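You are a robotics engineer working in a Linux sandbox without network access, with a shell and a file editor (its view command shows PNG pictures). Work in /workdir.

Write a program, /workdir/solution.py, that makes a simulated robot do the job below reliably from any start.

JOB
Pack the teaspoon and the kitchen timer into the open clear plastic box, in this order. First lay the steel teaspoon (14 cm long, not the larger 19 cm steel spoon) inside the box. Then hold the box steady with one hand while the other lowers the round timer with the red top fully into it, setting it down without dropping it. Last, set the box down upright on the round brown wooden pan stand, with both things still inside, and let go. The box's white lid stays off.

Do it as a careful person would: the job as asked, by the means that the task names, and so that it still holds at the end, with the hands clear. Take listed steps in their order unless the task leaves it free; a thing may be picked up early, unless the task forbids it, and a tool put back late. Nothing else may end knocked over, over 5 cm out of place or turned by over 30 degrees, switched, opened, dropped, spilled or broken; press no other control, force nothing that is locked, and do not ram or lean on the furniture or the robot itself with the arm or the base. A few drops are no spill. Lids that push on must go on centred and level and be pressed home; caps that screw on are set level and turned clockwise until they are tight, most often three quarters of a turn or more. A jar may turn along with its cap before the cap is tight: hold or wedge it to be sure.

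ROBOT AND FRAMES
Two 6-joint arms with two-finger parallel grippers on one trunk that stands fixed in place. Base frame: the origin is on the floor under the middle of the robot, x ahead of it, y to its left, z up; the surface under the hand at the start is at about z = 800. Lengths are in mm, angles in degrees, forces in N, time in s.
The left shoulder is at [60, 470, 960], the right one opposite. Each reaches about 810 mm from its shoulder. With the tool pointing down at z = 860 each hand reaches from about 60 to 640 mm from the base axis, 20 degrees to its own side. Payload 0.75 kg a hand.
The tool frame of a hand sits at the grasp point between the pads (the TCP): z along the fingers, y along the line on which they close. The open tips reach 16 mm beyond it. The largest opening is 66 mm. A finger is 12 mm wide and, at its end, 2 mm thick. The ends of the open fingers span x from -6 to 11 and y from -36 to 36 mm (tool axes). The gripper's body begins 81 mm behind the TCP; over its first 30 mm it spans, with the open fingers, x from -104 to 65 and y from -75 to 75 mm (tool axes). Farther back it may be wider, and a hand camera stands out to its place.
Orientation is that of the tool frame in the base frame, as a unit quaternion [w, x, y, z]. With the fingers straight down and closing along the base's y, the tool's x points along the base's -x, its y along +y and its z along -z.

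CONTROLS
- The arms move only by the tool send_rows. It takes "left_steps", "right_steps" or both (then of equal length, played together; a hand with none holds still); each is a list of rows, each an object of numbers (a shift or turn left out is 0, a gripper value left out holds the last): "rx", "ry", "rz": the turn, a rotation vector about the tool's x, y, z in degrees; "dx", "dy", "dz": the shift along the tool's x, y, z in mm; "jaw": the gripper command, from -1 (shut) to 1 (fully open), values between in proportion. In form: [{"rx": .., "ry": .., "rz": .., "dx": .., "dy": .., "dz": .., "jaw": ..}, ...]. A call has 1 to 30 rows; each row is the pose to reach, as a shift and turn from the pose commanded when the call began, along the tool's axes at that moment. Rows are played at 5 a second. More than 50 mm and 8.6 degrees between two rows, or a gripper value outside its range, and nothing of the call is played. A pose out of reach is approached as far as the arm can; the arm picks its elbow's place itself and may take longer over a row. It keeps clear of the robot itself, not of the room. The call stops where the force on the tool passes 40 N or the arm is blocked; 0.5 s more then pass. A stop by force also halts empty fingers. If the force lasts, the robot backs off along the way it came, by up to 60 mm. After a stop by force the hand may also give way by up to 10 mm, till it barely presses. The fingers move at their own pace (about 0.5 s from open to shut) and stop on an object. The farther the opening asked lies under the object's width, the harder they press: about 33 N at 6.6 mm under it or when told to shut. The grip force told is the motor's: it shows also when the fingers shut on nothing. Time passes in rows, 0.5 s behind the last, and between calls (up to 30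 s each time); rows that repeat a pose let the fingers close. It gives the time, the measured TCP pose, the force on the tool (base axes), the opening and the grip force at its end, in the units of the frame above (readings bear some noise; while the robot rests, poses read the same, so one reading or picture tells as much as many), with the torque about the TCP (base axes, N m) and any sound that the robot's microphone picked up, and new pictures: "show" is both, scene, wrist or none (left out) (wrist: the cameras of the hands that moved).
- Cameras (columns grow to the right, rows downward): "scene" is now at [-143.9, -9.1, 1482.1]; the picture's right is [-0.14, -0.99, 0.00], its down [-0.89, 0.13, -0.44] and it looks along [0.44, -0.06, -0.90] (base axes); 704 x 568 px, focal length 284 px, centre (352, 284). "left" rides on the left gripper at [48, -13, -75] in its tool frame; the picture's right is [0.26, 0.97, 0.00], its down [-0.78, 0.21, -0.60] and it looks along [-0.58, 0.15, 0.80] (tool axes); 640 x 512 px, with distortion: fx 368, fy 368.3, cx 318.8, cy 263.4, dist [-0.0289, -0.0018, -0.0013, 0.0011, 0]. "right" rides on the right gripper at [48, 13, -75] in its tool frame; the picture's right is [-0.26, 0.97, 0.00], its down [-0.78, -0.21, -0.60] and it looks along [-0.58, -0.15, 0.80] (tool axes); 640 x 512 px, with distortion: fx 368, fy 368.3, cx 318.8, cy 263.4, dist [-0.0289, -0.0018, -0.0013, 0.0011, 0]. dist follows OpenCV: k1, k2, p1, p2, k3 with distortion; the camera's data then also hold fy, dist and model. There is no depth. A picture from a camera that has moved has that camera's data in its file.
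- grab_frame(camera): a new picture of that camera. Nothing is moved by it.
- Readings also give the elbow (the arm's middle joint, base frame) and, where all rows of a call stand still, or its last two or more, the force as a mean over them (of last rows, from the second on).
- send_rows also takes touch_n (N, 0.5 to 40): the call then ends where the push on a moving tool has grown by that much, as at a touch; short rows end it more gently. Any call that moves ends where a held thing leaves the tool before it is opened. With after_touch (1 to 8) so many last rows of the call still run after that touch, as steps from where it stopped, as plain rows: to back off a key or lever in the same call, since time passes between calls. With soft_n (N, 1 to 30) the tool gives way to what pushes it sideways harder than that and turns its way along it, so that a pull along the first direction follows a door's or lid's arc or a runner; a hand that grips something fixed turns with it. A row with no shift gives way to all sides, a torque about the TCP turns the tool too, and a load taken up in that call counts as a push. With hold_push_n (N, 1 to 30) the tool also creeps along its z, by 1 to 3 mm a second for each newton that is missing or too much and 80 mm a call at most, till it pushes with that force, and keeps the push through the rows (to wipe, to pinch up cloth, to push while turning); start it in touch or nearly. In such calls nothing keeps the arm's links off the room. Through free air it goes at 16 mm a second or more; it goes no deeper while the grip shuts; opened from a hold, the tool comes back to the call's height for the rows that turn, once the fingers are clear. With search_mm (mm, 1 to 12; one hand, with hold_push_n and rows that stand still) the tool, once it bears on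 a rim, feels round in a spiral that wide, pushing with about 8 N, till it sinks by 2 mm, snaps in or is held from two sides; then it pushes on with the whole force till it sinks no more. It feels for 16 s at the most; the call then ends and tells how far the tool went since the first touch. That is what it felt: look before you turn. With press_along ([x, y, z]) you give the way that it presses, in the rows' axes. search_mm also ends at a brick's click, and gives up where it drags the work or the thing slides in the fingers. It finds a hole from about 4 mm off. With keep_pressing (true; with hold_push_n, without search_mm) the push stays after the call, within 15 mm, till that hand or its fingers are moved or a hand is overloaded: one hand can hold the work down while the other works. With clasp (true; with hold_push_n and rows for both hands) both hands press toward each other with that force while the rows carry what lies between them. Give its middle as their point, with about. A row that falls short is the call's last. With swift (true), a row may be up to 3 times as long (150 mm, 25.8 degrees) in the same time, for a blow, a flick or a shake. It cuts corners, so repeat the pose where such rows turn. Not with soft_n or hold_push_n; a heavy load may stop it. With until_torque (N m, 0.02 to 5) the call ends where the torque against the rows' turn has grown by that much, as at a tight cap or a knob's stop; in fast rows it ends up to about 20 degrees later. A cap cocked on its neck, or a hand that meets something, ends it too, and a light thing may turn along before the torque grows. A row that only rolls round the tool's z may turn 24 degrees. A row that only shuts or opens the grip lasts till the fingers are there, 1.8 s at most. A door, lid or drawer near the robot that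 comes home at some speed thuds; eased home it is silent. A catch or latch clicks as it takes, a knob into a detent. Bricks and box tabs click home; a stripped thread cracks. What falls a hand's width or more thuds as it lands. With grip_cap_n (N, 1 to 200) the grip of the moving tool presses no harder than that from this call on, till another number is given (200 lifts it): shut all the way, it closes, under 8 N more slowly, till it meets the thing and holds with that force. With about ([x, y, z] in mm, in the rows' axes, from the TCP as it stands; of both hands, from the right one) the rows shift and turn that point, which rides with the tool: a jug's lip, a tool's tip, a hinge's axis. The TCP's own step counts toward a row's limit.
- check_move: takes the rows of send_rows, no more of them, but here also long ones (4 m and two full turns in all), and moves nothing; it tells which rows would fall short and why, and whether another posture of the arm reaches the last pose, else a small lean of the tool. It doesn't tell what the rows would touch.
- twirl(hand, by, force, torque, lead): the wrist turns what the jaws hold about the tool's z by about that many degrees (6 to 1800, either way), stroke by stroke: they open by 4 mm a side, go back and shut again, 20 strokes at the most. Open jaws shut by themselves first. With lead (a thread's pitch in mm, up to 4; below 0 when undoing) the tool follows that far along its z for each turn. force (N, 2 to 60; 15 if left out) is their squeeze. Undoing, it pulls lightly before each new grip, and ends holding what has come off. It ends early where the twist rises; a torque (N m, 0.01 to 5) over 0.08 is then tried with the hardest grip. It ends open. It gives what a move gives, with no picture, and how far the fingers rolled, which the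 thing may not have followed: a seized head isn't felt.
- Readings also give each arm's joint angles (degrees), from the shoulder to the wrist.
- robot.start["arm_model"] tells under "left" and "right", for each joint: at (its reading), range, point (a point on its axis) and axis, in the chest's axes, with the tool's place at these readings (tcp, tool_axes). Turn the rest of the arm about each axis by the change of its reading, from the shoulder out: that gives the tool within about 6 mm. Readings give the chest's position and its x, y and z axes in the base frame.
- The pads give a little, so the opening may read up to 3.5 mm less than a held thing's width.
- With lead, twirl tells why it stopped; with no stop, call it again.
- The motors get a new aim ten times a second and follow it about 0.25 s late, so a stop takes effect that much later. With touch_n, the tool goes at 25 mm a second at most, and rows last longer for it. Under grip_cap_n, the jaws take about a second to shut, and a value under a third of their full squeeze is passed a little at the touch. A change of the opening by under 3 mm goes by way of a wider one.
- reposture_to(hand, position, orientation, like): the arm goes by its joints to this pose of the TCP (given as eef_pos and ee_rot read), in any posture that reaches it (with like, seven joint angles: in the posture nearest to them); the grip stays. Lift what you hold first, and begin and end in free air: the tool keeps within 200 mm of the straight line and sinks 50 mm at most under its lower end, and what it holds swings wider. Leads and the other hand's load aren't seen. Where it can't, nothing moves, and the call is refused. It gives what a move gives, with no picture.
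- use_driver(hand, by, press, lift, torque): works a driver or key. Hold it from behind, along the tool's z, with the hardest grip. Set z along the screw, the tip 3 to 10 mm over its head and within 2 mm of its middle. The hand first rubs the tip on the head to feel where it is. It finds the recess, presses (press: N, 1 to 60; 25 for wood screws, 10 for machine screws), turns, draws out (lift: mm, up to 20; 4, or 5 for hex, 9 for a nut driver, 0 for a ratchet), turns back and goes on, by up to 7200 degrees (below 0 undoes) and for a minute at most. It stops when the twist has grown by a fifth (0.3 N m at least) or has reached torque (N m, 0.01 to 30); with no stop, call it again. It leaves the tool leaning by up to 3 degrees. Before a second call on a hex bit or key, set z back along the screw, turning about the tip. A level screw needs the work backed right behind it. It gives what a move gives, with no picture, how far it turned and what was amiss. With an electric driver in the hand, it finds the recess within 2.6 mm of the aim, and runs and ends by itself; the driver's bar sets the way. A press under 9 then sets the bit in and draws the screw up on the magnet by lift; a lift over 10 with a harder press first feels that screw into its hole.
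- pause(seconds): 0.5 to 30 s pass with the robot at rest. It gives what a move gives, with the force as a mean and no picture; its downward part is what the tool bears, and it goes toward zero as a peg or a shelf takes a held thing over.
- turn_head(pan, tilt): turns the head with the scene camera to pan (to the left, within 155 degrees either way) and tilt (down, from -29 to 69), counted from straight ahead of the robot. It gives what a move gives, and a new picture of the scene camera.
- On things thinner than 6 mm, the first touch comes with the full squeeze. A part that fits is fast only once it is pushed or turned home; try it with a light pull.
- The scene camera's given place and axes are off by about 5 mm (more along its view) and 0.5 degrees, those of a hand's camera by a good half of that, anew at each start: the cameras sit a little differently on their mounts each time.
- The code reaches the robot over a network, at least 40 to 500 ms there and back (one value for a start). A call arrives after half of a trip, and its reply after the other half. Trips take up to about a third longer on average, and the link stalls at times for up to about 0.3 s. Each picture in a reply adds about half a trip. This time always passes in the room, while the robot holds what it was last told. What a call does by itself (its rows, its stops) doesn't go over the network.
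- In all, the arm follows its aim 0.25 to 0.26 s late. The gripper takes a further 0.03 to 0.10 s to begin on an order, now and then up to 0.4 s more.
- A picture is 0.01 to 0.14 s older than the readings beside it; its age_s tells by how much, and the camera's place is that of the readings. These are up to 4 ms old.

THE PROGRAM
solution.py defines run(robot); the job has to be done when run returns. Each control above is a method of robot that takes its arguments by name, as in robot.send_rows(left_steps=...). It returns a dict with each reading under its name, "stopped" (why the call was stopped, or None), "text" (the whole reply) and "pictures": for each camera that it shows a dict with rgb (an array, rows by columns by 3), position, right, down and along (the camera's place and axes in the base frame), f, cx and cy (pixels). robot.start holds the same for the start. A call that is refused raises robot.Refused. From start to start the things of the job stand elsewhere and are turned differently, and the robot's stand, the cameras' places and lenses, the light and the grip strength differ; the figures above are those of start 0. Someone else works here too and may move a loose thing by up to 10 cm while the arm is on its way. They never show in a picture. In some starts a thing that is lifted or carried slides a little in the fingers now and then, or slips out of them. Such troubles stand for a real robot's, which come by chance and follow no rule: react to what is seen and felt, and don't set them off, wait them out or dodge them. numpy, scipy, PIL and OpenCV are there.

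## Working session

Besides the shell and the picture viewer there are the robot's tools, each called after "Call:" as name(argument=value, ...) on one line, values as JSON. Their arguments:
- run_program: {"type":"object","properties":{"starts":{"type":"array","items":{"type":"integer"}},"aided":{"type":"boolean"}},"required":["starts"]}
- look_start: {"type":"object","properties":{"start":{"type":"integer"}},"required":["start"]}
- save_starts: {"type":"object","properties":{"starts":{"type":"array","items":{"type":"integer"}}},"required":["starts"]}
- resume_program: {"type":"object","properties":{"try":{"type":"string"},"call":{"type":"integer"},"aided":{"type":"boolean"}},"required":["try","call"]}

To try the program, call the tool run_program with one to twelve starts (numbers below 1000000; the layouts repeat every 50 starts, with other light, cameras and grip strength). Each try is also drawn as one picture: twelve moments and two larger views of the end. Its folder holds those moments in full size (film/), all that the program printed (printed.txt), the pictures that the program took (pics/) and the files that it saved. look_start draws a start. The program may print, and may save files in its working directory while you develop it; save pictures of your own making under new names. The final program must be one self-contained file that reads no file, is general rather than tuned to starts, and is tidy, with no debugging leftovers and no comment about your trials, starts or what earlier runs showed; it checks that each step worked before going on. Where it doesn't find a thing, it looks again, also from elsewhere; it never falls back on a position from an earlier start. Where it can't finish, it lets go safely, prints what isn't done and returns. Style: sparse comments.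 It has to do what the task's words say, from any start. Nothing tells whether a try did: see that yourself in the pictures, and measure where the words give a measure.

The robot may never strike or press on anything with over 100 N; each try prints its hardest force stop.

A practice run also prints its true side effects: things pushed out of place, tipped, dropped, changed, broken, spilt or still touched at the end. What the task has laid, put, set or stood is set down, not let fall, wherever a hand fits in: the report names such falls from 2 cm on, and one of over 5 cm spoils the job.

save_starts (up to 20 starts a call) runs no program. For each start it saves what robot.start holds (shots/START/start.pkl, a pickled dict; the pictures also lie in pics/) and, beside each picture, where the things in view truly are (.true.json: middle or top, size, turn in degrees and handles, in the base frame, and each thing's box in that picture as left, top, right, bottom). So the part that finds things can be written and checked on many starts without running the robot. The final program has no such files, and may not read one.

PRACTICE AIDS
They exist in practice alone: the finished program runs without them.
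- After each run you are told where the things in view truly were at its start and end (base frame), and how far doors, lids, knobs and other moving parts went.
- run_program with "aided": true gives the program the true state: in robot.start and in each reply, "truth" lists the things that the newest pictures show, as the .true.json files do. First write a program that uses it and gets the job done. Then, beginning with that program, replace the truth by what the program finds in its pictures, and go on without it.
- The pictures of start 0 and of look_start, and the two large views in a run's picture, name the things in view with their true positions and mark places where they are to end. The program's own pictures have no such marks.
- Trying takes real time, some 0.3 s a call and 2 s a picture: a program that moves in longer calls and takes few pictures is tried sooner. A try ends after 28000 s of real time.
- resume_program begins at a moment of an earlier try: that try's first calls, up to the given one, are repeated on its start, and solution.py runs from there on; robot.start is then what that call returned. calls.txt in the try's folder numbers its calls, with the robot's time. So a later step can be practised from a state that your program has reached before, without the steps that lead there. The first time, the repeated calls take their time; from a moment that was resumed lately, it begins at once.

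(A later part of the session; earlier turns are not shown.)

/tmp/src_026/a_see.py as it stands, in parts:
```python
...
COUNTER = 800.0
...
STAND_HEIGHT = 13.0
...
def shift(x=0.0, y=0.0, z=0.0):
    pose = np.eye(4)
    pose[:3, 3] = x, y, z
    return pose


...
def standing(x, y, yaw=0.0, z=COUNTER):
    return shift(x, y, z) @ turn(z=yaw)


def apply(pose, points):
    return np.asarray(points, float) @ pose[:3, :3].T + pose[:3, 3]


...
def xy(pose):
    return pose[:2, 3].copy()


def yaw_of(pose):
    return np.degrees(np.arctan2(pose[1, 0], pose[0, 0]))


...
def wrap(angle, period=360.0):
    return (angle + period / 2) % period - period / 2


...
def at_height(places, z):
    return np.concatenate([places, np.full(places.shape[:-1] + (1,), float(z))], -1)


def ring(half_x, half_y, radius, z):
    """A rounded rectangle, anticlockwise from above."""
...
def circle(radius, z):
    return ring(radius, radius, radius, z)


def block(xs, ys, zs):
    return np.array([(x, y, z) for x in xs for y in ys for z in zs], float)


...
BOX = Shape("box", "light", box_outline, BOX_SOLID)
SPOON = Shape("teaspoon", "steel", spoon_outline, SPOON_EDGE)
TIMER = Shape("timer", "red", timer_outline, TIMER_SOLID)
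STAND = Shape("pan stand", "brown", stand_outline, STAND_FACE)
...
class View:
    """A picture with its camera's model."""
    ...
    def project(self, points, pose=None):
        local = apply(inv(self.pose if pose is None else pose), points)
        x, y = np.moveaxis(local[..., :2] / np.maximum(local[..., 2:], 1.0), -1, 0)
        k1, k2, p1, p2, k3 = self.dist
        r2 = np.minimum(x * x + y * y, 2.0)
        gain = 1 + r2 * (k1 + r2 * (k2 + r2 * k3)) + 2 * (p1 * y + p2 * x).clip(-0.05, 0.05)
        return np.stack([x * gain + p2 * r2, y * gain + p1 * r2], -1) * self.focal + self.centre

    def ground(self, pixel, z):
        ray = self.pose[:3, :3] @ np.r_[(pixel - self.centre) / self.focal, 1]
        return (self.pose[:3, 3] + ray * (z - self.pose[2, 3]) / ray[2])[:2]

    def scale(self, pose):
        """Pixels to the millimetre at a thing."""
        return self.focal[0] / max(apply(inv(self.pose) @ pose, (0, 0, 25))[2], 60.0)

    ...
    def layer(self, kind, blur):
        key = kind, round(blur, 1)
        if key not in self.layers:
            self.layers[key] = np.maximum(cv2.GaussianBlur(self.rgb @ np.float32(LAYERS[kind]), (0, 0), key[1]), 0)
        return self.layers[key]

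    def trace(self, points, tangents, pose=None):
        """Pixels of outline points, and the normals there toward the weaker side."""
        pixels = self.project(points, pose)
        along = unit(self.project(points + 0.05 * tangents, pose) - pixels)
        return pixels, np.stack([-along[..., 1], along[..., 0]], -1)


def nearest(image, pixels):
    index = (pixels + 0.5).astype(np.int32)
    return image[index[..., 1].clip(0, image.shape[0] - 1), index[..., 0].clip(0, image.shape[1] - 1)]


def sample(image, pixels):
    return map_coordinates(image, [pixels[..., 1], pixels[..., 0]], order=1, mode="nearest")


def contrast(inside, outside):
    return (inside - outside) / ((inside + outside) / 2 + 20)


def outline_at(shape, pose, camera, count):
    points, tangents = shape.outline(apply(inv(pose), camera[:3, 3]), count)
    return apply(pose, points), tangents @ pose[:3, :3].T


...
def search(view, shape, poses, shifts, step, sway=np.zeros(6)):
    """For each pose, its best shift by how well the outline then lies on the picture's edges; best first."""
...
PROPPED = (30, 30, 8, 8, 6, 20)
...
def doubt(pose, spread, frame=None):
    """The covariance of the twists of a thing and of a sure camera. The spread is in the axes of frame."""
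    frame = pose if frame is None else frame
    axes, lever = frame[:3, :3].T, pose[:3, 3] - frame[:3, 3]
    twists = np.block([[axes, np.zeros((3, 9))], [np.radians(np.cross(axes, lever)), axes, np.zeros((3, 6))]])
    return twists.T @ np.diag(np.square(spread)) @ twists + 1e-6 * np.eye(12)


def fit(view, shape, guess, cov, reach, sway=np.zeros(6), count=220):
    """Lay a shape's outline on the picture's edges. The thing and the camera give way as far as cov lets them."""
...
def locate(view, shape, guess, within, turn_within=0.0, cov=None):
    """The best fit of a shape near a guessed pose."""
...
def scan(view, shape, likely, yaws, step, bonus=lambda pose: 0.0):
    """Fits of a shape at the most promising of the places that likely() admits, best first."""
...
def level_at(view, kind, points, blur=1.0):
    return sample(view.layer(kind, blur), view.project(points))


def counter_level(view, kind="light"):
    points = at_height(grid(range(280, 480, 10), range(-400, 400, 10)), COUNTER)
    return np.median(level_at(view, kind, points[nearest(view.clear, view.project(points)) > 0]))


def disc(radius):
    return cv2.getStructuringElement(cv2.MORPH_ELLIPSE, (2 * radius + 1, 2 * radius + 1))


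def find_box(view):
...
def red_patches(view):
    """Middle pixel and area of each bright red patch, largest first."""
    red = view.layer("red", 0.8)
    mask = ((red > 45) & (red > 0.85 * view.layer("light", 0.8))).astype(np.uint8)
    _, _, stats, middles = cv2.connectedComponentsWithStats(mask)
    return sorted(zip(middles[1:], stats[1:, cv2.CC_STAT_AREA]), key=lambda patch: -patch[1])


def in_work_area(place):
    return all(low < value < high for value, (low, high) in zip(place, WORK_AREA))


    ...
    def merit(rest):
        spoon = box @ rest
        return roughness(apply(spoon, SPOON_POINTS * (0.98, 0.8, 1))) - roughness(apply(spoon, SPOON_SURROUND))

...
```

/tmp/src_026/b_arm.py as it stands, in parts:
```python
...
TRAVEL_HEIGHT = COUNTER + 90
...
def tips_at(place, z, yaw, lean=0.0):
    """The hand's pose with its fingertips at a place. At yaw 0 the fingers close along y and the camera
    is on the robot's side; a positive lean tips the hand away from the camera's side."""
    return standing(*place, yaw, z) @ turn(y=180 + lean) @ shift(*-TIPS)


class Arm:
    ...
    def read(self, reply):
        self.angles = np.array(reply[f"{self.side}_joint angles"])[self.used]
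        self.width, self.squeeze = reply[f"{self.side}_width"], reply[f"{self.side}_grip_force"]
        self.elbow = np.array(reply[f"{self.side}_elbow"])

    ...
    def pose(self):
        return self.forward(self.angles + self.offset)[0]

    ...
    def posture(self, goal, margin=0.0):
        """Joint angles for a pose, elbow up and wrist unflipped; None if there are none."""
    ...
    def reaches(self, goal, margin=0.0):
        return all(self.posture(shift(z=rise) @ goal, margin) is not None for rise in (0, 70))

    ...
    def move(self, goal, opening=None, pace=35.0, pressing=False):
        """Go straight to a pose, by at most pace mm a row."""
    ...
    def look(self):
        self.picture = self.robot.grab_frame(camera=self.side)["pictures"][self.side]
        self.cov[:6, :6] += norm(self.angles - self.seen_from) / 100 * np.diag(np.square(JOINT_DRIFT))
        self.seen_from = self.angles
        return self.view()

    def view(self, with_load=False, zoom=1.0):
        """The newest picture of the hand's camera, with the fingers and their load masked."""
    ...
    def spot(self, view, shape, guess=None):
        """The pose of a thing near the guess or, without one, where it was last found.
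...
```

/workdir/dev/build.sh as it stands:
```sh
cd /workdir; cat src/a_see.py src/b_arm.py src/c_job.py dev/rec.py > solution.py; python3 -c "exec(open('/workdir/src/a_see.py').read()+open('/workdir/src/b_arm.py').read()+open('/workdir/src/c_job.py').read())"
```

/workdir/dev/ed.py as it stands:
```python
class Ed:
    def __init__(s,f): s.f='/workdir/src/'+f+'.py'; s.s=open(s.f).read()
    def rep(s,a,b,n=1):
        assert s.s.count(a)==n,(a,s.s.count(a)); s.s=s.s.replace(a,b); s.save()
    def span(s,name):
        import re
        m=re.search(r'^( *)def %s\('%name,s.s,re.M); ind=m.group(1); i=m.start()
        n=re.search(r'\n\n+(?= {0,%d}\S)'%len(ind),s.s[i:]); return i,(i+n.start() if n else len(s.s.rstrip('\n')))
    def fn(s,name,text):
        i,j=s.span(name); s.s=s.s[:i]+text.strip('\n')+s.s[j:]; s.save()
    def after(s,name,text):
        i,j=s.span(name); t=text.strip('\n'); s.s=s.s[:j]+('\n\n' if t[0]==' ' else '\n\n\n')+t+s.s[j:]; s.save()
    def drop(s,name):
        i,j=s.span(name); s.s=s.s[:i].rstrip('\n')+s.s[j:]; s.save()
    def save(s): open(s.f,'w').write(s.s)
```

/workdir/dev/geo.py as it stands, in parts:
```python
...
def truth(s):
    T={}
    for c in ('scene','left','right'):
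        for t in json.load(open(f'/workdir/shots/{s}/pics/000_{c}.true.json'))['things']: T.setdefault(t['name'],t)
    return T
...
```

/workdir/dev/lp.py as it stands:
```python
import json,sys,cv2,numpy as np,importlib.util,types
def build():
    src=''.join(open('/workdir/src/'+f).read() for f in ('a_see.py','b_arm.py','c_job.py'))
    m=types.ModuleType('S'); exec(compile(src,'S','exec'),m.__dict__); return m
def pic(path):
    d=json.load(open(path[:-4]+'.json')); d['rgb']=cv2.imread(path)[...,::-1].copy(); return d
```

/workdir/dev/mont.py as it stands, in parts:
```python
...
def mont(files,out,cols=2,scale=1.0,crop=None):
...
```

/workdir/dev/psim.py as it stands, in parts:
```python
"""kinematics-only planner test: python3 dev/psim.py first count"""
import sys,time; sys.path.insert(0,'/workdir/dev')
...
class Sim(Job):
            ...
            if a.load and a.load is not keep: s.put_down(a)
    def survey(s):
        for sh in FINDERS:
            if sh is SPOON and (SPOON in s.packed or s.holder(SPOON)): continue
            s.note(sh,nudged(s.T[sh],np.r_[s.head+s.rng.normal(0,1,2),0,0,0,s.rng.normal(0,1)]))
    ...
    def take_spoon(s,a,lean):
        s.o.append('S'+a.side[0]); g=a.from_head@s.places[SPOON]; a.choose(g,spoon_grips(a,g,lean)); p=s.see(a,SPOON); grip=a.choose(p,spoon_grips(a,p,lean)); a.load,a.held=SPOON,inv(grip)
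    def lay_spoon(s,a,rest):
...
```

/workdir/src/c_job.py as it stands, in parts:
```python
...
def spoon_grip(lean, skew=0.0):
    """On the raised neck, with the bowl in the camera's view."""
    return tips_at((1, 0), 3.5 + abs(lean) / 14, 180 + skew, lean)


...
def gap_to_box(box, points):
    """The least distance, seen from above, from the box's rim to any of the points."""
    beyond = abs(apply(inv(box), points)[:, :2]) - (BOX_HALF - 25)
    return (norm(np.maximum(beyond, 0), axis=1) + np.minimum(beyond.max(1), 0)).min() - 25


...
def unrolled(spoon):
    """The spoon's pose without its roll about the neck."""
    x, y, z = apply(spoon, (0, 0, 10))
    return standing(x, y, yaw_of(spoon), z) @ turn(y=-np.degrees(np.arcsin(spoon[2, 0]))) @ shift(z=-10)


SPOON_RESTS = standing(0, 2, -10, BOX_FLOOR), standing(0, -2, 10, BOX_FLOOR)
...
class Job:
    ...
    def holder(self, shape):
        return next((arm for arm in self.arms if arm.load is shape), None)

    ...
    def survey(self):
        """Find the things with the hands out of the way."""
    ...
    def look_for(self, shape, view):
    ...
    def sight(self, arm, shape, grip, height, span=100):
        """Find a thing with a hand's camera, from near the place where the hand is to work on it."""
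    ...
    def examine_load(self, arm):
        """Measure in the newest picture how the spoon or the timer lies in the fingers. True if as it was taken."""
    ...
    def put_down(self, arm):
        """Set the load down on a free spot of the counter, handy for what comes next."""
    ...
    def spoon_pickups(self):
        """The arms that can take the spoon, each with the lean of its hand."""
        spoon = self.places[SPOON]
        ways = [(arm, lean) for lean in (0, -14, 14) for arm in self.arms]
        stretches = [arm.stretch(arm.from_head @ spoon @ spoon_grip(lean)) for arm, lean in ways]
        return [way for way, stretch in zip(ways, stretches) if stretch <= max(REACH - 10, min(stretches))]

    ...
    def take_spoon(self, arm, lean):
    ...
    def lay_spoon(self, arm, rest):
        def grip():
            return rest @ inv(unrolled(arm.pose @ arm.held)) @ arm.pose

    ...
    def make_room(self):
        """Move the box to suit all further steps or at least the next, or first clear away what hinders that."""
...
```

```bash
cd /workdir; export OMP_NUM_THREADS=1 OPENBLAS_NUM_THREADS=1; cp /tmp/src_026/c_job.py src/c_job.py; cd dev; python3 - <<'E'
from ed import Ed
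e=Ed('c_job')
e.rep('''                if shape is not BOX and shape not in self.packed}''','''                if shape is not BOX and shape not in self.packed and not self.holder(shape)}''')
e.fn('spoon_plan','''
    def spoon_plan(self, box, margin):
        """A way to take the spoon clear of the box that also reaches into it, and the spoon's place there."""
        arm, fingers = self.holder(SPOON), block((-22, 0, 22), (-35, 0, 35), (-42,))
        if arm:
            ways = [(arm, None, hold_on_spoon(arm))]
        else:
            ways = [(arm, lean, spoon_grip(lean)) for arm, lean in self.spoon_pickups()
                    if gap_to_box(box, apply(self.places[SPOON] @ spoon_grip(lean), fingers)) > margin / 2 - 10]
        return next(((arm, lean, rest) for rest in SPOON_RESTS for arm, lean, grip in ways
                     if arm.reaches(arm.from_head @ box @ rest @ grip, margin)), None)
''')
e.after('unrolled','''
def hold_on_spoon(arm):
    return inv(unrolled(arm.pose @ arm.held)) @ arm.pose
''')
e.rep('''        def grip():
            return rest @ inv(unrolled(arm.pose @ arm.held)) @ arm.pose

        box = self.sight(arm, BOX, grip(), 130)
        self.examine_load(arm)
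        arm.move(shift(z=78) @ box @ grip(), pace=25)
        goal = arm.spot(arm.look(), BOX) @ grip()
''','''        box = self.sight(arm, BOX, rest @ hold_on_spoon(arm), 130)
        self.examine_load(arm)
        arm.move(shift(z=78) @ box @ rest @ hold_on_spoon(arm), pace=25)
        goal = arm.spot(arm.look(), BOX) @ rest @ hold_on_spoon(arm)
''')
e.fn('pack_spoon','''
    def pack_spoon(self):
        plan = self.spoon_plan(self.places[BOX], 15 if self.holder(SPOON) else 20)
        if plan is None:
            self.make_room()
            return
        arm, lean, rest = plan
        if not arm.load:
            self.take_spoon(arm, lean)
        self.lay_spoon(arm, rest)
''')
e.rep('''                    if all(end is not None for end in ends) and abs(ends[1][5] - ends[0][5]) < 175:''','''                    if not arm.load and all(end is not None for end in ends) and abs(ends[1][5] - ends[0][5]) < 175:''')
e.rep('''        elif SPOON not in self.packed and distance[SPOON] < distance[TIMER]:
            arm, lean = self.spoon_pickups()[0]
            self.take_spoon(arm, lean)
            self.put_down(arm)
''','''        elif self.holder(SPOON):
            self.put_down(self.holder(SPOON))
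        elif SPOON not in self.packed and distance[SPOON] < distance[TIMER]:
            self.take_spoon(*self.spoon_pickups()[0])
''')
E
cd ..; python3 - <<'E'
s=open('dev/psim.py').read()
s=s.replace("a.load,a.held=SPOON,inv(grip)","a.load,a.held=SPOON,inv(grip); a.angles=a.posture(p@grip)")
s=s.replace("    def survey(s):\n","    def survey(s):\n        for a in s.arms: a.angles=a.posture(tips_at((310, 350 * a.outward), TRAVEL_HEIGHT, 0))\n")
open('dev/psim.py','w').write(s)
E
time python3 dev/psim.py 0 3000 2>&1 | tail -40 | cut -c1-220
```

```text
329 True 6 1s e220 box(282,-28,68) tea(469,33,-103) tim(448,-262,90) pan(319,219,-171) | Br >(290,15,72) Sl !reach !reach Br >(275,45,85) lay Bl T
ok 3000 of 3000 by kind [0, 0, 0] steps [   0    0  316 2409  266    8    1] time max 1
real	2m49.332s
user	5m24.798s
sys	0m10.277s
```

Call:
save_starts(starts=[8020,8021,8022,8023,8024,8025,8026,8027,8028,8029,8030,8031,8032,8033,8034,8035,8036,8037,8038,8039])

```text
shots/8020: start.pkl, pics/000_scene.true.json, pics/000_right.true.json, pics/000_left.true.json
shots/8021: start.pkl, pics/000_scene.true.json, pics/000_right.true.json, pics/000_left.true.json
shots/8022: start.pkl, pics/000_scene.true.json, pics/000_right.true.json, pics/000_left.true.json
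shots/8023: start.pkl, pics/000_scene.true.json, pics/000_right.true.json, pics/000_left.true.json
shots/8024: start.pkl, pics/000_scene.true.json, pics/000_right.true.json, pics/000_left.true.json
shots/8025: start.pkl, pics/000_scene.true.json, pics/000_right.true.json, pics/000_left.true.json
shots/8026: start.pkl, pics/000_scene.true.json, pics/000_right.true.json, pics/000_left.true.json
shots/8027: start.pkl, pics/000_scene.true.json, pics/000_right.true.json, pics/000_left.true.json
shots/8028: start.pkl, pics/000_scene.true.json, pics/000_right.true.json, pics/000_left.true.json
shots/8029: start.pkl, pics/000_scene.true.json, pics/000_right.true.json, pics/000_left.true.json
shots/8030: start.pkl, pics/000_scene.true.json, pics/000_right.true.json, pics/000_left.true.json
shots/8031: start.pkl, pics/000_scene.true.json, pics/000_right.true.json, pics/000_left.true.json
shots/8032: start.pkl, pics/000_scene.true.json, pics/000_right.true.json, pics/000_left.true.json
shots/8033: start.pkl, pics/000_scene.true.json, pics/000_right.true.json, pics/000_left.true.json
shots/8034: start.pkl, pics/000_scene.true.json, pics/000_right.true.json, pics/000_left.true.json
shots/8035: start.pkl, pics/000_scene.true.json, pics/000_right.true.json, pics/000_left.true.json
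shots/8036: start.pkl, pics/000_scene.true.json, pics/000_right.true.json, pics/000_left.true.json
shots/8037: start.pkl, pics/000_scene.true.json, pics/000_right.true.json, pics/000_left.true.json
shots/8038: start.pkl, pics/000_scene.true.json, pics/000_right.true.json, pics/000_left.true.json
shots/8039: start.pkl, pics/000_scene.true.json, pics/000_right.true.json, pics/000_left.true.json
```

```bash
cd /workdir; export OMP_NUM_THREADS=1 OPENBLAS_NUM_THREADS=1
cat > dev/bstat3.py <<'E'
import sys,glob,pickle; sys.path.insert(0,'/workdir/dev')
from lp import *
from multiprocessing import Pool
cv2.setNumThreads(1)
S=build()
def one(p):
    v=S.View(pic(p)); dark=S.counter_level(v)
    body = cv2.erode(v.layer("light", 1.0), S.disc(2))
    likely=lambda places: S.nearest(body, v.project(S.at_height(places, S.COUNTER + 35))) > 1.2 * dark + 5
    o=[]; L=v.layer('light',1.0)
    for r in S.scan(v,S.BOX,likely,range(0,180,10),6.0):
        if any(np.linalg.norm(S.xy(r.pose)-q[0])<25 for q in o): continue
        P,N=v.trace(*S.outline_at(S.BOX,r.pose,v.pose,60)); P,N=P[:60],N[:60]; g=8*v.scale(r.pose)
        c=S.contrast(S.sample(L,P-g*N),S.sample(L,P+g*N))
        r2=S.fit(v,S.BOX,r.pose,S.doubt(r.pose,(30,30,20,.1,.1,20)),5)
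        o.append((S.xy(r.pose),r.match,r2.match,(c>.1).mean(),(c>.2).mean(),r2.pose[2,3]-800))
    return p,o
if __name__=='__main__':
    fs=[]
    for d in sorted(glob.glob('runs/01[4-9]_*')+glob.glob('runs/02*')): fs+=sorted(glob.glob(d+'/pics/*scene.png'))[2:5]
    fs+=glob.glob('shots/*/pics/000_scene.png')
    with Pool(2) as P: R=P.map(one,fs,4)
    pickle.dump(R,open('/tmp/bstat3.pkl','wb'))
    box=[];lid=[];oth=[]
    for p,o in R:
        b=[q for q in o if q[0][0]<540 and abs(q[0][1])<380]
        if b: box.append((*b[0][1:],p))
        else: print('none',p)
        for q in o:
            if b and np.linalg.norm(q[0]-b[0][0])<100: continue
            (lid if q[0][0]<480 and q[0][1]>400 else oth).append((*q[1:],p))
    np.set_printoptions(precision=2,suppress=True)
    print('box\n',np.percentile([b[:5] for b in box],[0,1,5,50,100],axis=0))
    for L in lid,oth: print(len(L),'\n',np.percentile([b[:5] for b in L],[50,95,99,100],axis=0))
    for k in 1,2: print([(np.array(b[:4]),b[5][5:-10]) for b in sorted(box,key=lambda b:b[k])[:4]])
    print([(np.array(b[:4]),b[5][5:-10]) for b in sorted(lid+oth,key=lambda b:-b[0]-b[2])[:4]])
E
time python3 dev/bstat3.py
```

```text
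box
 [[  0.58   0.77   0.82   0.75 -27.95]
 [  0.64   0.82   0.88   0.84 -25.08]
 [  0.71   0.86   0.9    0.87 -21.26]
 [  0.89   0.96   1.     1.    -7.35]
 [  1.     1.     1.     1.     5.65]]
227 
 [[ 0.45  0.46  0.78  0.72 -1.25]
 [ 0.61  0.63  0.9   0.85 12.3 ]
 [ 0.65  0.65  0.93  0.88 17.93]
 [ 0.66  0.67  0.98  0.88 20.96]]
897 
 [[ 0.47  0.49  0.75  0.68 -0.05]
 [ 0.58  0.61  0.85  0.79 19.56]
 [ 0.62  0.66  0.88  0.83 24.37]
 [ 0.7   0.71  0.93  0.9  32.82]]
[(array([0.77, 0.77, 0.9 , 0.88]), '026_start7016/pics/012'), (array([0.78, 0.8 , 0.82, 0.75]), '/8014/pics/000'), (array([0.75, 0.81, 0.88, 0.87]), '015_start16/pics/012'), (array([0.71, 0.82, 0.97, 0.88]), '021_start24/pics/057')]
[(array([0.78, 0.8 , 0.82, 0.75]), '/8014/pics/000'), (array([0.92, 0.95, 0.88, 0.88]), '015_start14/pics/012'), (array([0.75, 0.81, 0.88, 0.87]), '015_start16/pics/012'), (array([0.85, 0.92, 0.88, 0.87]), '021_start24/pics/012')]
[(array([0.68, 0.67, 0.87, 0.83]), '/30/pics/000'), (array([0.66, 0.62, 0.88, 0.85]), '019_start83/pics/113'), (array([0.62, 0.65, 0.88, 0.78]), '019_start83/pics/113'), (array([0.58, 0.61, 0.92, 0.85]), '/36/pics/000')]
real	2m39.716s
user	5m14.545s
sys	0m1.070s
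```

```bash
cd /workdir; export OMP_NUM_THREADS=1 OPENBLAS_NUM_THREADS=1; cd dev; python3 - <<'E'
from ed import Ed
e=Ed('a_see')
e.rep('''        wall = np.median(level_at(view, "light", apply(result.pose, ring(62, 27, 15, 45))))
        if result.match > 0.55 and 1.2 * dark < wall < 3.2 * dark + 45:
''','''        white_as_lid = np.median(level_at(view, "light", apply(result.pose, ring(62, 27, 15, 45)))) > 3.2 * dark + 45
        if fit(view, BOX, result.pose, doubt(result.pose, ANY_HEIGHT), 5).match > (0.76 if white_as_lid else 0.65):
''')
e.rep('''ROLLED = (30''','''ANY_HEIGHT = (30, 30, 20, 0.1, 0.1, 20)
ROLLED = (30''')
E
cd ..; cat > dev/fstat.py <<'E'
import sys,glob,pickle,re; sys.path.insert(0,'/workdir/dev')
from lp import *; import geo
from multiprocessing import Pool
cv2.setNumThreads(1)
S=build()
def one(p):
    n=int(re.search(r'(?:start|shots/)(\d+)',p).group(1))%50; t=geo.truth(n); v=S.View(pic(p)); o={}
    for nm,f in (('food box',S.find_box),('teaspoon',S.find_spoon),('kitchen timer',S.find_timer),('wooden pan stand',S.find_stand)):
        g=f(v); r=next(g,None)
        if r is None: o[nm]=None; continue
        l=g.gi_frame.f_locals; x=[np.linalg.norm(S.xy(r)-t[nm]['centre'][:2]),l['result'].match]
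        if nm=='teaspoon': x+=[l['stands_out'](r),abs(S.wrap(S.yaw_of(r)-t[nm]['yaw']))]
        if nm=='kitchen timer': x+=[l['area']/v.scale(r)**2]
        if nm=='wooden pan stand': x+=[(l['middle']-15)/l['dark'],(l['high']-l['low'])/l['middle'],S.locate(v,S.STAND,r,8).match,S.fit(v,S.STAND,r,S.doubt(r,S.ANY_HEIGHT),5).match]
        o[nm]=x
    return p,o
if __name__=='__main__':
    fs=[sorted(glob.glob(d+'/pics/*scene.png'))[2] for d in sorted(glob.glob('runs/01[4-9]_*')+glob.glob('runs/02*')+glob.glob('runs/03*')) if len(glob.glob(d+'/pics/*scene.png'))>2]
    fs+=glob.glob('shots/*/pics/000_scene.png')
    with Pool(2) as P: R=P.map(one,fs,4)
    np.set_printoptions(precision=2,suppress=True)
    for nm in R[0][1]:
        print(nm,len(R),'none',[p[:18] for p,o in R if o[nm] is None],'far',[(p[:18],np.array(o[nm])) for p,o in R if o[nm] and o[nm][0]>35])
        print(np.percentile([o[nm] for p,o in R if o[nm] and o[nm][0]<=35],[0,2,50,98,100],axis=0).T)
E
time python3 dev/fstat.py
```

```text
food box 171 none [] far [('shots/30/pics/000_', array([338.21,   0.68]))]
[[ 0.97  1.52  7.87 16.81 23.73]
 [ 0.58  0.65  0.88  0.99  1.  ]]
teaspoon 171 none [] far []
[[ 0.72  1.45  8.09 16.43 23.41]
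 [ 0.68  0.79  0.93  0.99  1.  ]
 [ 0.46  0.66  1.23  1.54  1.6 ]
 [ 0.02  0.04  0.49  1.66  1.84]]
kitchen timer 171 none ['shots/37/pics/000_'] far []
[[   0.61    0.76    7.73   20.3    24.34]
 [   0.78    0.9     1.      1.      1.  ]
 [ 937.89 1455.01 2459.44 2826.32 2869.35]]
wooden pan stand 171 none [] far []
[[ 1.3   1.79  8.51 16.64 19.38]
 [ 0.69  0.88  1.    1.    1.  ]
 [ 0.49  0.52  0.74  0.94  1.01]
 [ 0.09  0.1   0.15  0.25  0.27]
 [ 0.7   0.89  1.    1.    1.  ]
 [ 0.98  0.99  1.    1.    1.  ]]
real	6m12.001s
user	12m6.693s
sys	0m1.260s
```

```bash
cd /workdir; export OMP_NUM_THREADS=1 OPENBLAS_NUM_THREADS=1; cat > dev/fstat2.py <<'E'
import sys,glob,pickle,re; sys.path.insert(0,'/workdir/dev')
from lp import *; import geo
from multiprocessing import Pool
cv2.setNumThreads(1)
S=build()
def one(p):
    n=int(re.search(r'(?:start|shots/)(\d+)',p).group(1))%50; t=geo.truth(n); v=S.View(pic(p)); st=[];ti=[]
    brown = v.layer("brown", 4.0); dark, typical = S.counter_level(v), S.counter_level(v, "brown")
    likely=lambda places: S.nearest(brown, v.project(S.at_height(places, 813))) > typical + 6
    c=np.array(t['wooden pan stand']['centre'][:2]); br=S.nearest(brown,v.project(S.at_height(c[None],813)))[0]-typical
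    for r in S.scan(v,S.STAND,likely,[0],6.0):
        face = S.level_at(v, "light", S.apply(r.pose, np.vstack([S.circle(q, 13) for q in (20, 40, 58)]))); lo,mi,hi=np.percentile(face,(25,50,75))
        if np.linalg.norm(S.xy(r.pose)-c)>35: st.append((r.match,(mi-15)/dark,(hi-lo)/mi,*S.xy(r.pose)))
    for m,a in S.red_patches(v)[:8]:
        g=S.standing(*v.ground(m,855)); a/=v.scale(g)**2
        if S.in_work_area(S.xy(g)) and a>150: ti.append((np.linalg.norm(S.xy(g)-t['kitchen timer']['centre'][:2])<45,a,S.locate(v,S.TIMER,g,12).match,*m))
    return p,st,ti,br
if __name__=='__main__':
    fs=[sorted(glob.glob(d+'/pics/*scene.png'))[2] for d in sorted(glob.glob('runs/01[4-9]_*')+glob.glob('runs/02*')+glob.glob('runs/03*')) if len(glob.glob(d+'/pics/*scene.png'))>2]
    fs+=glob.glob('shots/*/pics/000_scene.png')
    with Pool(2) as P: R=P.map(one,fs,4)
    np.set_printoptions(precision=2,suppress=True)
    print('false stands\n',np.array(sorted([s for r in R for s in r[1]],reverse=True)[:6]))
    print('brownness',[(r[0][:18],round(float(r[3]),1)) for r in sorted(R,key=lambda r:r[3])[:6]],np.median([r[3] for r in R]))
    print('false timers\n',np.array(sorted([s[1:] for r in R for s in r[2] if not s[0]],reverse=True)[:5]), max([s[2] for r in R for s in r[2] if not s[0]],default=0))
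    T=sorted([(max([s[1:] for s in r[2] if s[0]],default=(0,0,450,300)),r[0]) for r in R])[:6]; ims=[]
    for s,p in T:
        print(np.array(s),p); x,y=int(s[2]),int(s[3]); ims.append(cv2.resize(cv2.imread(p)[y-40:y+40,x-50:x+50],None,fx=3,fy=3))
    from mont import mont; mont(ims,'/tmp/m.png',3)
E
time python3 dev/fstat2.py
```

```text
false stands
 [[   0.68    3.07    0.56  649.39  335.44]
 [   0.66    3.53    0.59  652.66  337.1 ]
 [   0.66    3.14    0.49  574.53   -7.11]
 [   0.66    3.55    0.59  652.71  337.07]
 [   0.65    2.85    0.57  644.75  232.13]
 [   0.64    5.9     0.37  640.41 -236.73]]
brownness [('shots/8007/pics/00', 13.8), ('shots/8002/pics/00', 16.0), ('shots/8005/pics/00', 16.6), ('shots/0/pics/000_s', 17.3), ('runs/024_start5005', 17.3), ('shots/2/pics/000_s', 18.4)] 26.49931
false timers
 [[1408.86    0.38  281.17  201.07]
 [1365.28    0.49  294.43  216.08]
 [1093.66    0.49  266.96  208.02]
 [1093.22    0.54  267.08  207.01]
 [1086.09    0.48  266.81  207.35]] 0.7272727272727273
[369.05   0.66 488.91 308.65] shots/37/pics/000_scene.png
[929.65   1.   389.73 260.97] shots/14/pics/000_scene.png
[936.1    1.   389.69 300.81] runs/015_start14/pics/012_scene.png
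[1243.39    1.    373.49  211.17] shots/8016/pics/000_scene.png
[1427.91    1.    435.41  206.06] shots/16/pics/000_scene.png
[1466.06    1.    442.69  203.93] shots/8012/pics/000_scene.png
real	0m20.056s
user	0m37.605s
sys	0m1.033s
```

View /tmp/m.png

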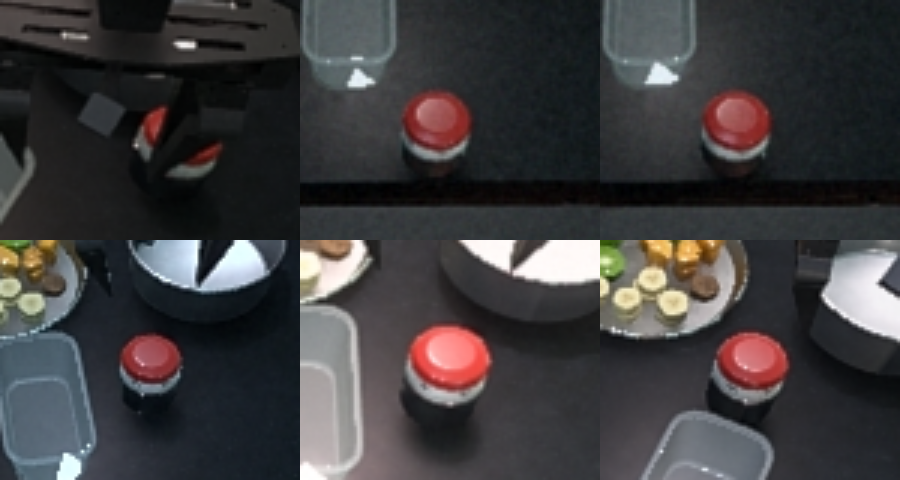

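```bash
cd /workdir; export OMP_NUM_THREADS=1 OPENBLAS_NUM_THREADS=1; cd dev; python3 - <<'E'
from ed import Ed
e=Ed('a_see')
e.rep('def red_patches(view):','def red_patches(view, purity):')
e.rep('(red > 0.85 * view.layer','(red > purity * view.layer')
e.rep('((red > 45) &','((red > 53 * purity) &')
e.fn('find_timer','''
def find_timer(view):
    for purity, least_match in ((0.85, 0.6), (0.5, 0.8)):  # sheen pales the red
        for middle, area in red_patches(view, purity)[:12]:
            guess = standing(*view.ground(middle, COUNTER + 55))
            if in_work_area(xy(guess)) and 900 < area / view.scale(guess) ** 2 < 5000:
                result = locate(view, TIMER, guess, 12)
                if result.match > least_match:
                    yield result.pose
''')
e.rep('''        if result.match > 0.55 and middle < 2.2 * dark + 15 and high - low < 0.35 * middle:
''','''        wooden = middle < 2.2 * dark + 15 and high - low < 0.35 * middle
        if result.match > (0.55 if wooden else 0.85):
''')
e.rep('''    for result in scan(view, BOX, likely, range(0, 180, 10), 6.0):
        white_as_lid = np.median(level_at(view, "light", apply(result.pose, ring(62, 27, 15, 45)))) > 3.2 * dark + 45
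        if fit(view, BOX, result.pose, doubt(result.pose, ANY_HEIGHT), 5).match > (0.76 if white_as_lid else 0.65):
            yield result.pose
''','''    def merit(pose):
        white_as_lid = np.median(level_at(view, "light", apply(pose, ring(62, 27, 15, 45)))) > 3.2 * dark + 45
        return fit(view, BOX, pose, doubt(pose, ANY_HEIGHT), 5).match - 0.08 * white_as_lid

    poses = [result.pose for result in scan(view, BOX, likely, range(0, 180, 10), 6.0)]
    return (pose for pose in sorted(poses, key=merit, reverse=True) if merit(pose) > 0.68)
''')
E
cd ..; grep -n "red_patches" src/*.py; cat > /tmp/t.py <<'E'
import sys,glob,re; sys.path.insert(0,'/workdir/dev')
from lp import *; import geo
from multiprocessing import Pool
cv2.setNumThreads(1)
S=build()
def one(p):
    n=int(re.search(r'(?:start|shots/)(\d+)',p).group(1))%50; t=geo.truth(n); v=S.View(pic(p))
    d=[int(np.linalg.norm(S.xy(q)-t['kitchen timer']['centre'][:2])) for q in S.find_timer(v)]
    b=[int(np.linalg.norm(S.xy(q)-t['food box']['centre'][:2])) for q in S.find_box(v)]
    return p,d,b
fs=[sorted(glob.glob(d+'/pics/*scene.png'))[2] for d in sorted(glob.glob('runs/01[4-9]_*')+glob.glob('runs/02*')) if len(glob.glob(d+'/pics/*scene.png'))>2]+glob.glob('shots/*/pics/000_scene.png')
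with Pool(2) as P: R=P.map(one,fs,4)
print('timer',[(p[:18],d) for p,d,b in R if len(d)!=2 or max(d)>35])
print('box',[(p[:18],b) for p,d,b in R if not b or max(b)>35])
for p in ('092','107','167','194'): print([S.xy(q).round() for q in S.find_box(S.View(pic('runs/026_start7023/pics/%s_scene.png'%p)))][:1],end=' ')
E
time python3 /tmp/t.py | cut -c1-2500
```

```text
src/a_see.py:428:def red_patches(view, purity):
src/a_see.py:442:        for middle, area in red_patches(view, purity)[:12]:
timer [('runs/016_start23/p', [8]), ('runs/019_start82/p', [2]), ('shots/8018/pics/00', [13]), ('shots/8000/pics/00', [11]), ('shots/8012/pics/00', [0]), ('shots/8034/pics/00', [7]), ('shots/8008/pics/00', [5]), ('shots/8014/pics/00', [4, 4, 364]), ('shots/25/pics/000_', [19]), ('shots/8004/pics/00', [7]), ('shots/22/pics/000_', [4]), ('shots/8039/pics/00', [9]), ('shots/18/pics/000_', [9]), ('shots/37/pics/000_', []), ('shots/8003/pics/00', [3]), ('shots/34/pics/000_', [9])]
box [('runs/026_start7039', [7, 7, 13, 301]), ('shots/33/pics/000_', [9, 9, 9, 9, 9, 4, 395])]
[array([343., -12.])] [array([344., -12.])] [array([344., -12.])] [array([343., -12.])] 
real	1m48.308s
user	3m26.845s
sys	0m0.942s
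```

```bash
cd /workdir; for f in runs/0{19,2}*/log.txt; do awk '/== deliver/{d=1} d&&/ (box|timer) m/{printf "%s%s ", substr($3,1,1), $4} /== check/{printf "| "} END{print ""}' $f; done | sed 's/m0//g' | sort -t'|' -k2 | head -14; grep -h "spoon_in merit" runs/0{19,2}*/log.txt | awk '{print $3}' | sort | tr '\n' ' '; echo; grep -h "spoon_in merit" runs/0{19,2}*/log.txt | wc -l
```

```text
b.78 | b.62 tm1.00 
b.92 b.95 | b.80 tm1.00 
t.92 b.49 bm1.00 bm1.00 bm1.00 | b.80 tm1.00 
b.88 | b.81 tm1.00 
b.84 b.81 b.82 b.84 b.91 b.87 b.91 b.91 | b.82 b.82 b.82 b.82 tm1.00 tm1.00 
b.82 | b.82 tm1.00 
b.88 b.89 | b.82 tm1.00 
b.91 b.91 b.88 b.91 | b.85 b.85 b.85 b.85 tm1.00 tm1.00 
b.87 | b.85 tm1.00 
b.88 | b.88 tm1.00 
b.98 | b.89 tm1.00 
0.43 0.47 0.48 0.49 0.51 0.52 0.52 0.53 0.54 0.55 0.58 0.58 0.58 0.60 0.60 0.63 0.65 0.65 0.76 
19
```

```bash
cd /workdir/dev; python3 - <<'E'
from ed import Ed
e=Ed('a_see')
e.after('scan','''
def likeness(view, shape, pose):
    """The match at a pose, allowing for a camera that is nearer or farther than it is said to be."""
    return fit(view, shape, pose, doubt(pose, ANY_HEIGHT), 5).match
''')
e.rep("return fit(view, BOX, pose, doubt(pose, ANY_HEIGHT), 5).match - 0.08","return likeness(view, BOX, pose) - 0.08")
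e=Ed('c_job')
e.rep("result.pose if result.match > 0.7 else guess","result.pose if likeness(view, BOX, result.pose) > 0.72 else guess")
e.rep('''        box = locate(view, BOX, standing(*xy(left_at), yaw_of(left_at), COUNTER + STAND_HEIGHT), 24, 8)
        timer = locate(view, TIMER, box.pose @ shift(z=10), 44, 0, doubt(box.pose, PROPPED))
        self.places[BOX] = box.pose
        if box.match < 0.5 or not self.look_for(STAND, view) or norm(xy(box.pose) - xy(self.places[STAND])) > 20:
''','''        box = locate(view, BOX, standing(*xy(left_at), yaw_of(left_at), COUNTER + STAND_HEIGHT), 24, 8).pose
        timer = locate(view, TIMER, box @ shift(z=10), 44, 0, doubt(box, PROPPED))
        self.places[BOX] = box
        both_seen = likeness(view, BOX, box) > 0.55 and self.look_for(STAND, view)
        if not both_seen or norm(xy(box) - xy(self.places[STAND])) > 20:
''')
E
cd ..; sh dev/build.sh
```

```text
(no output)
```

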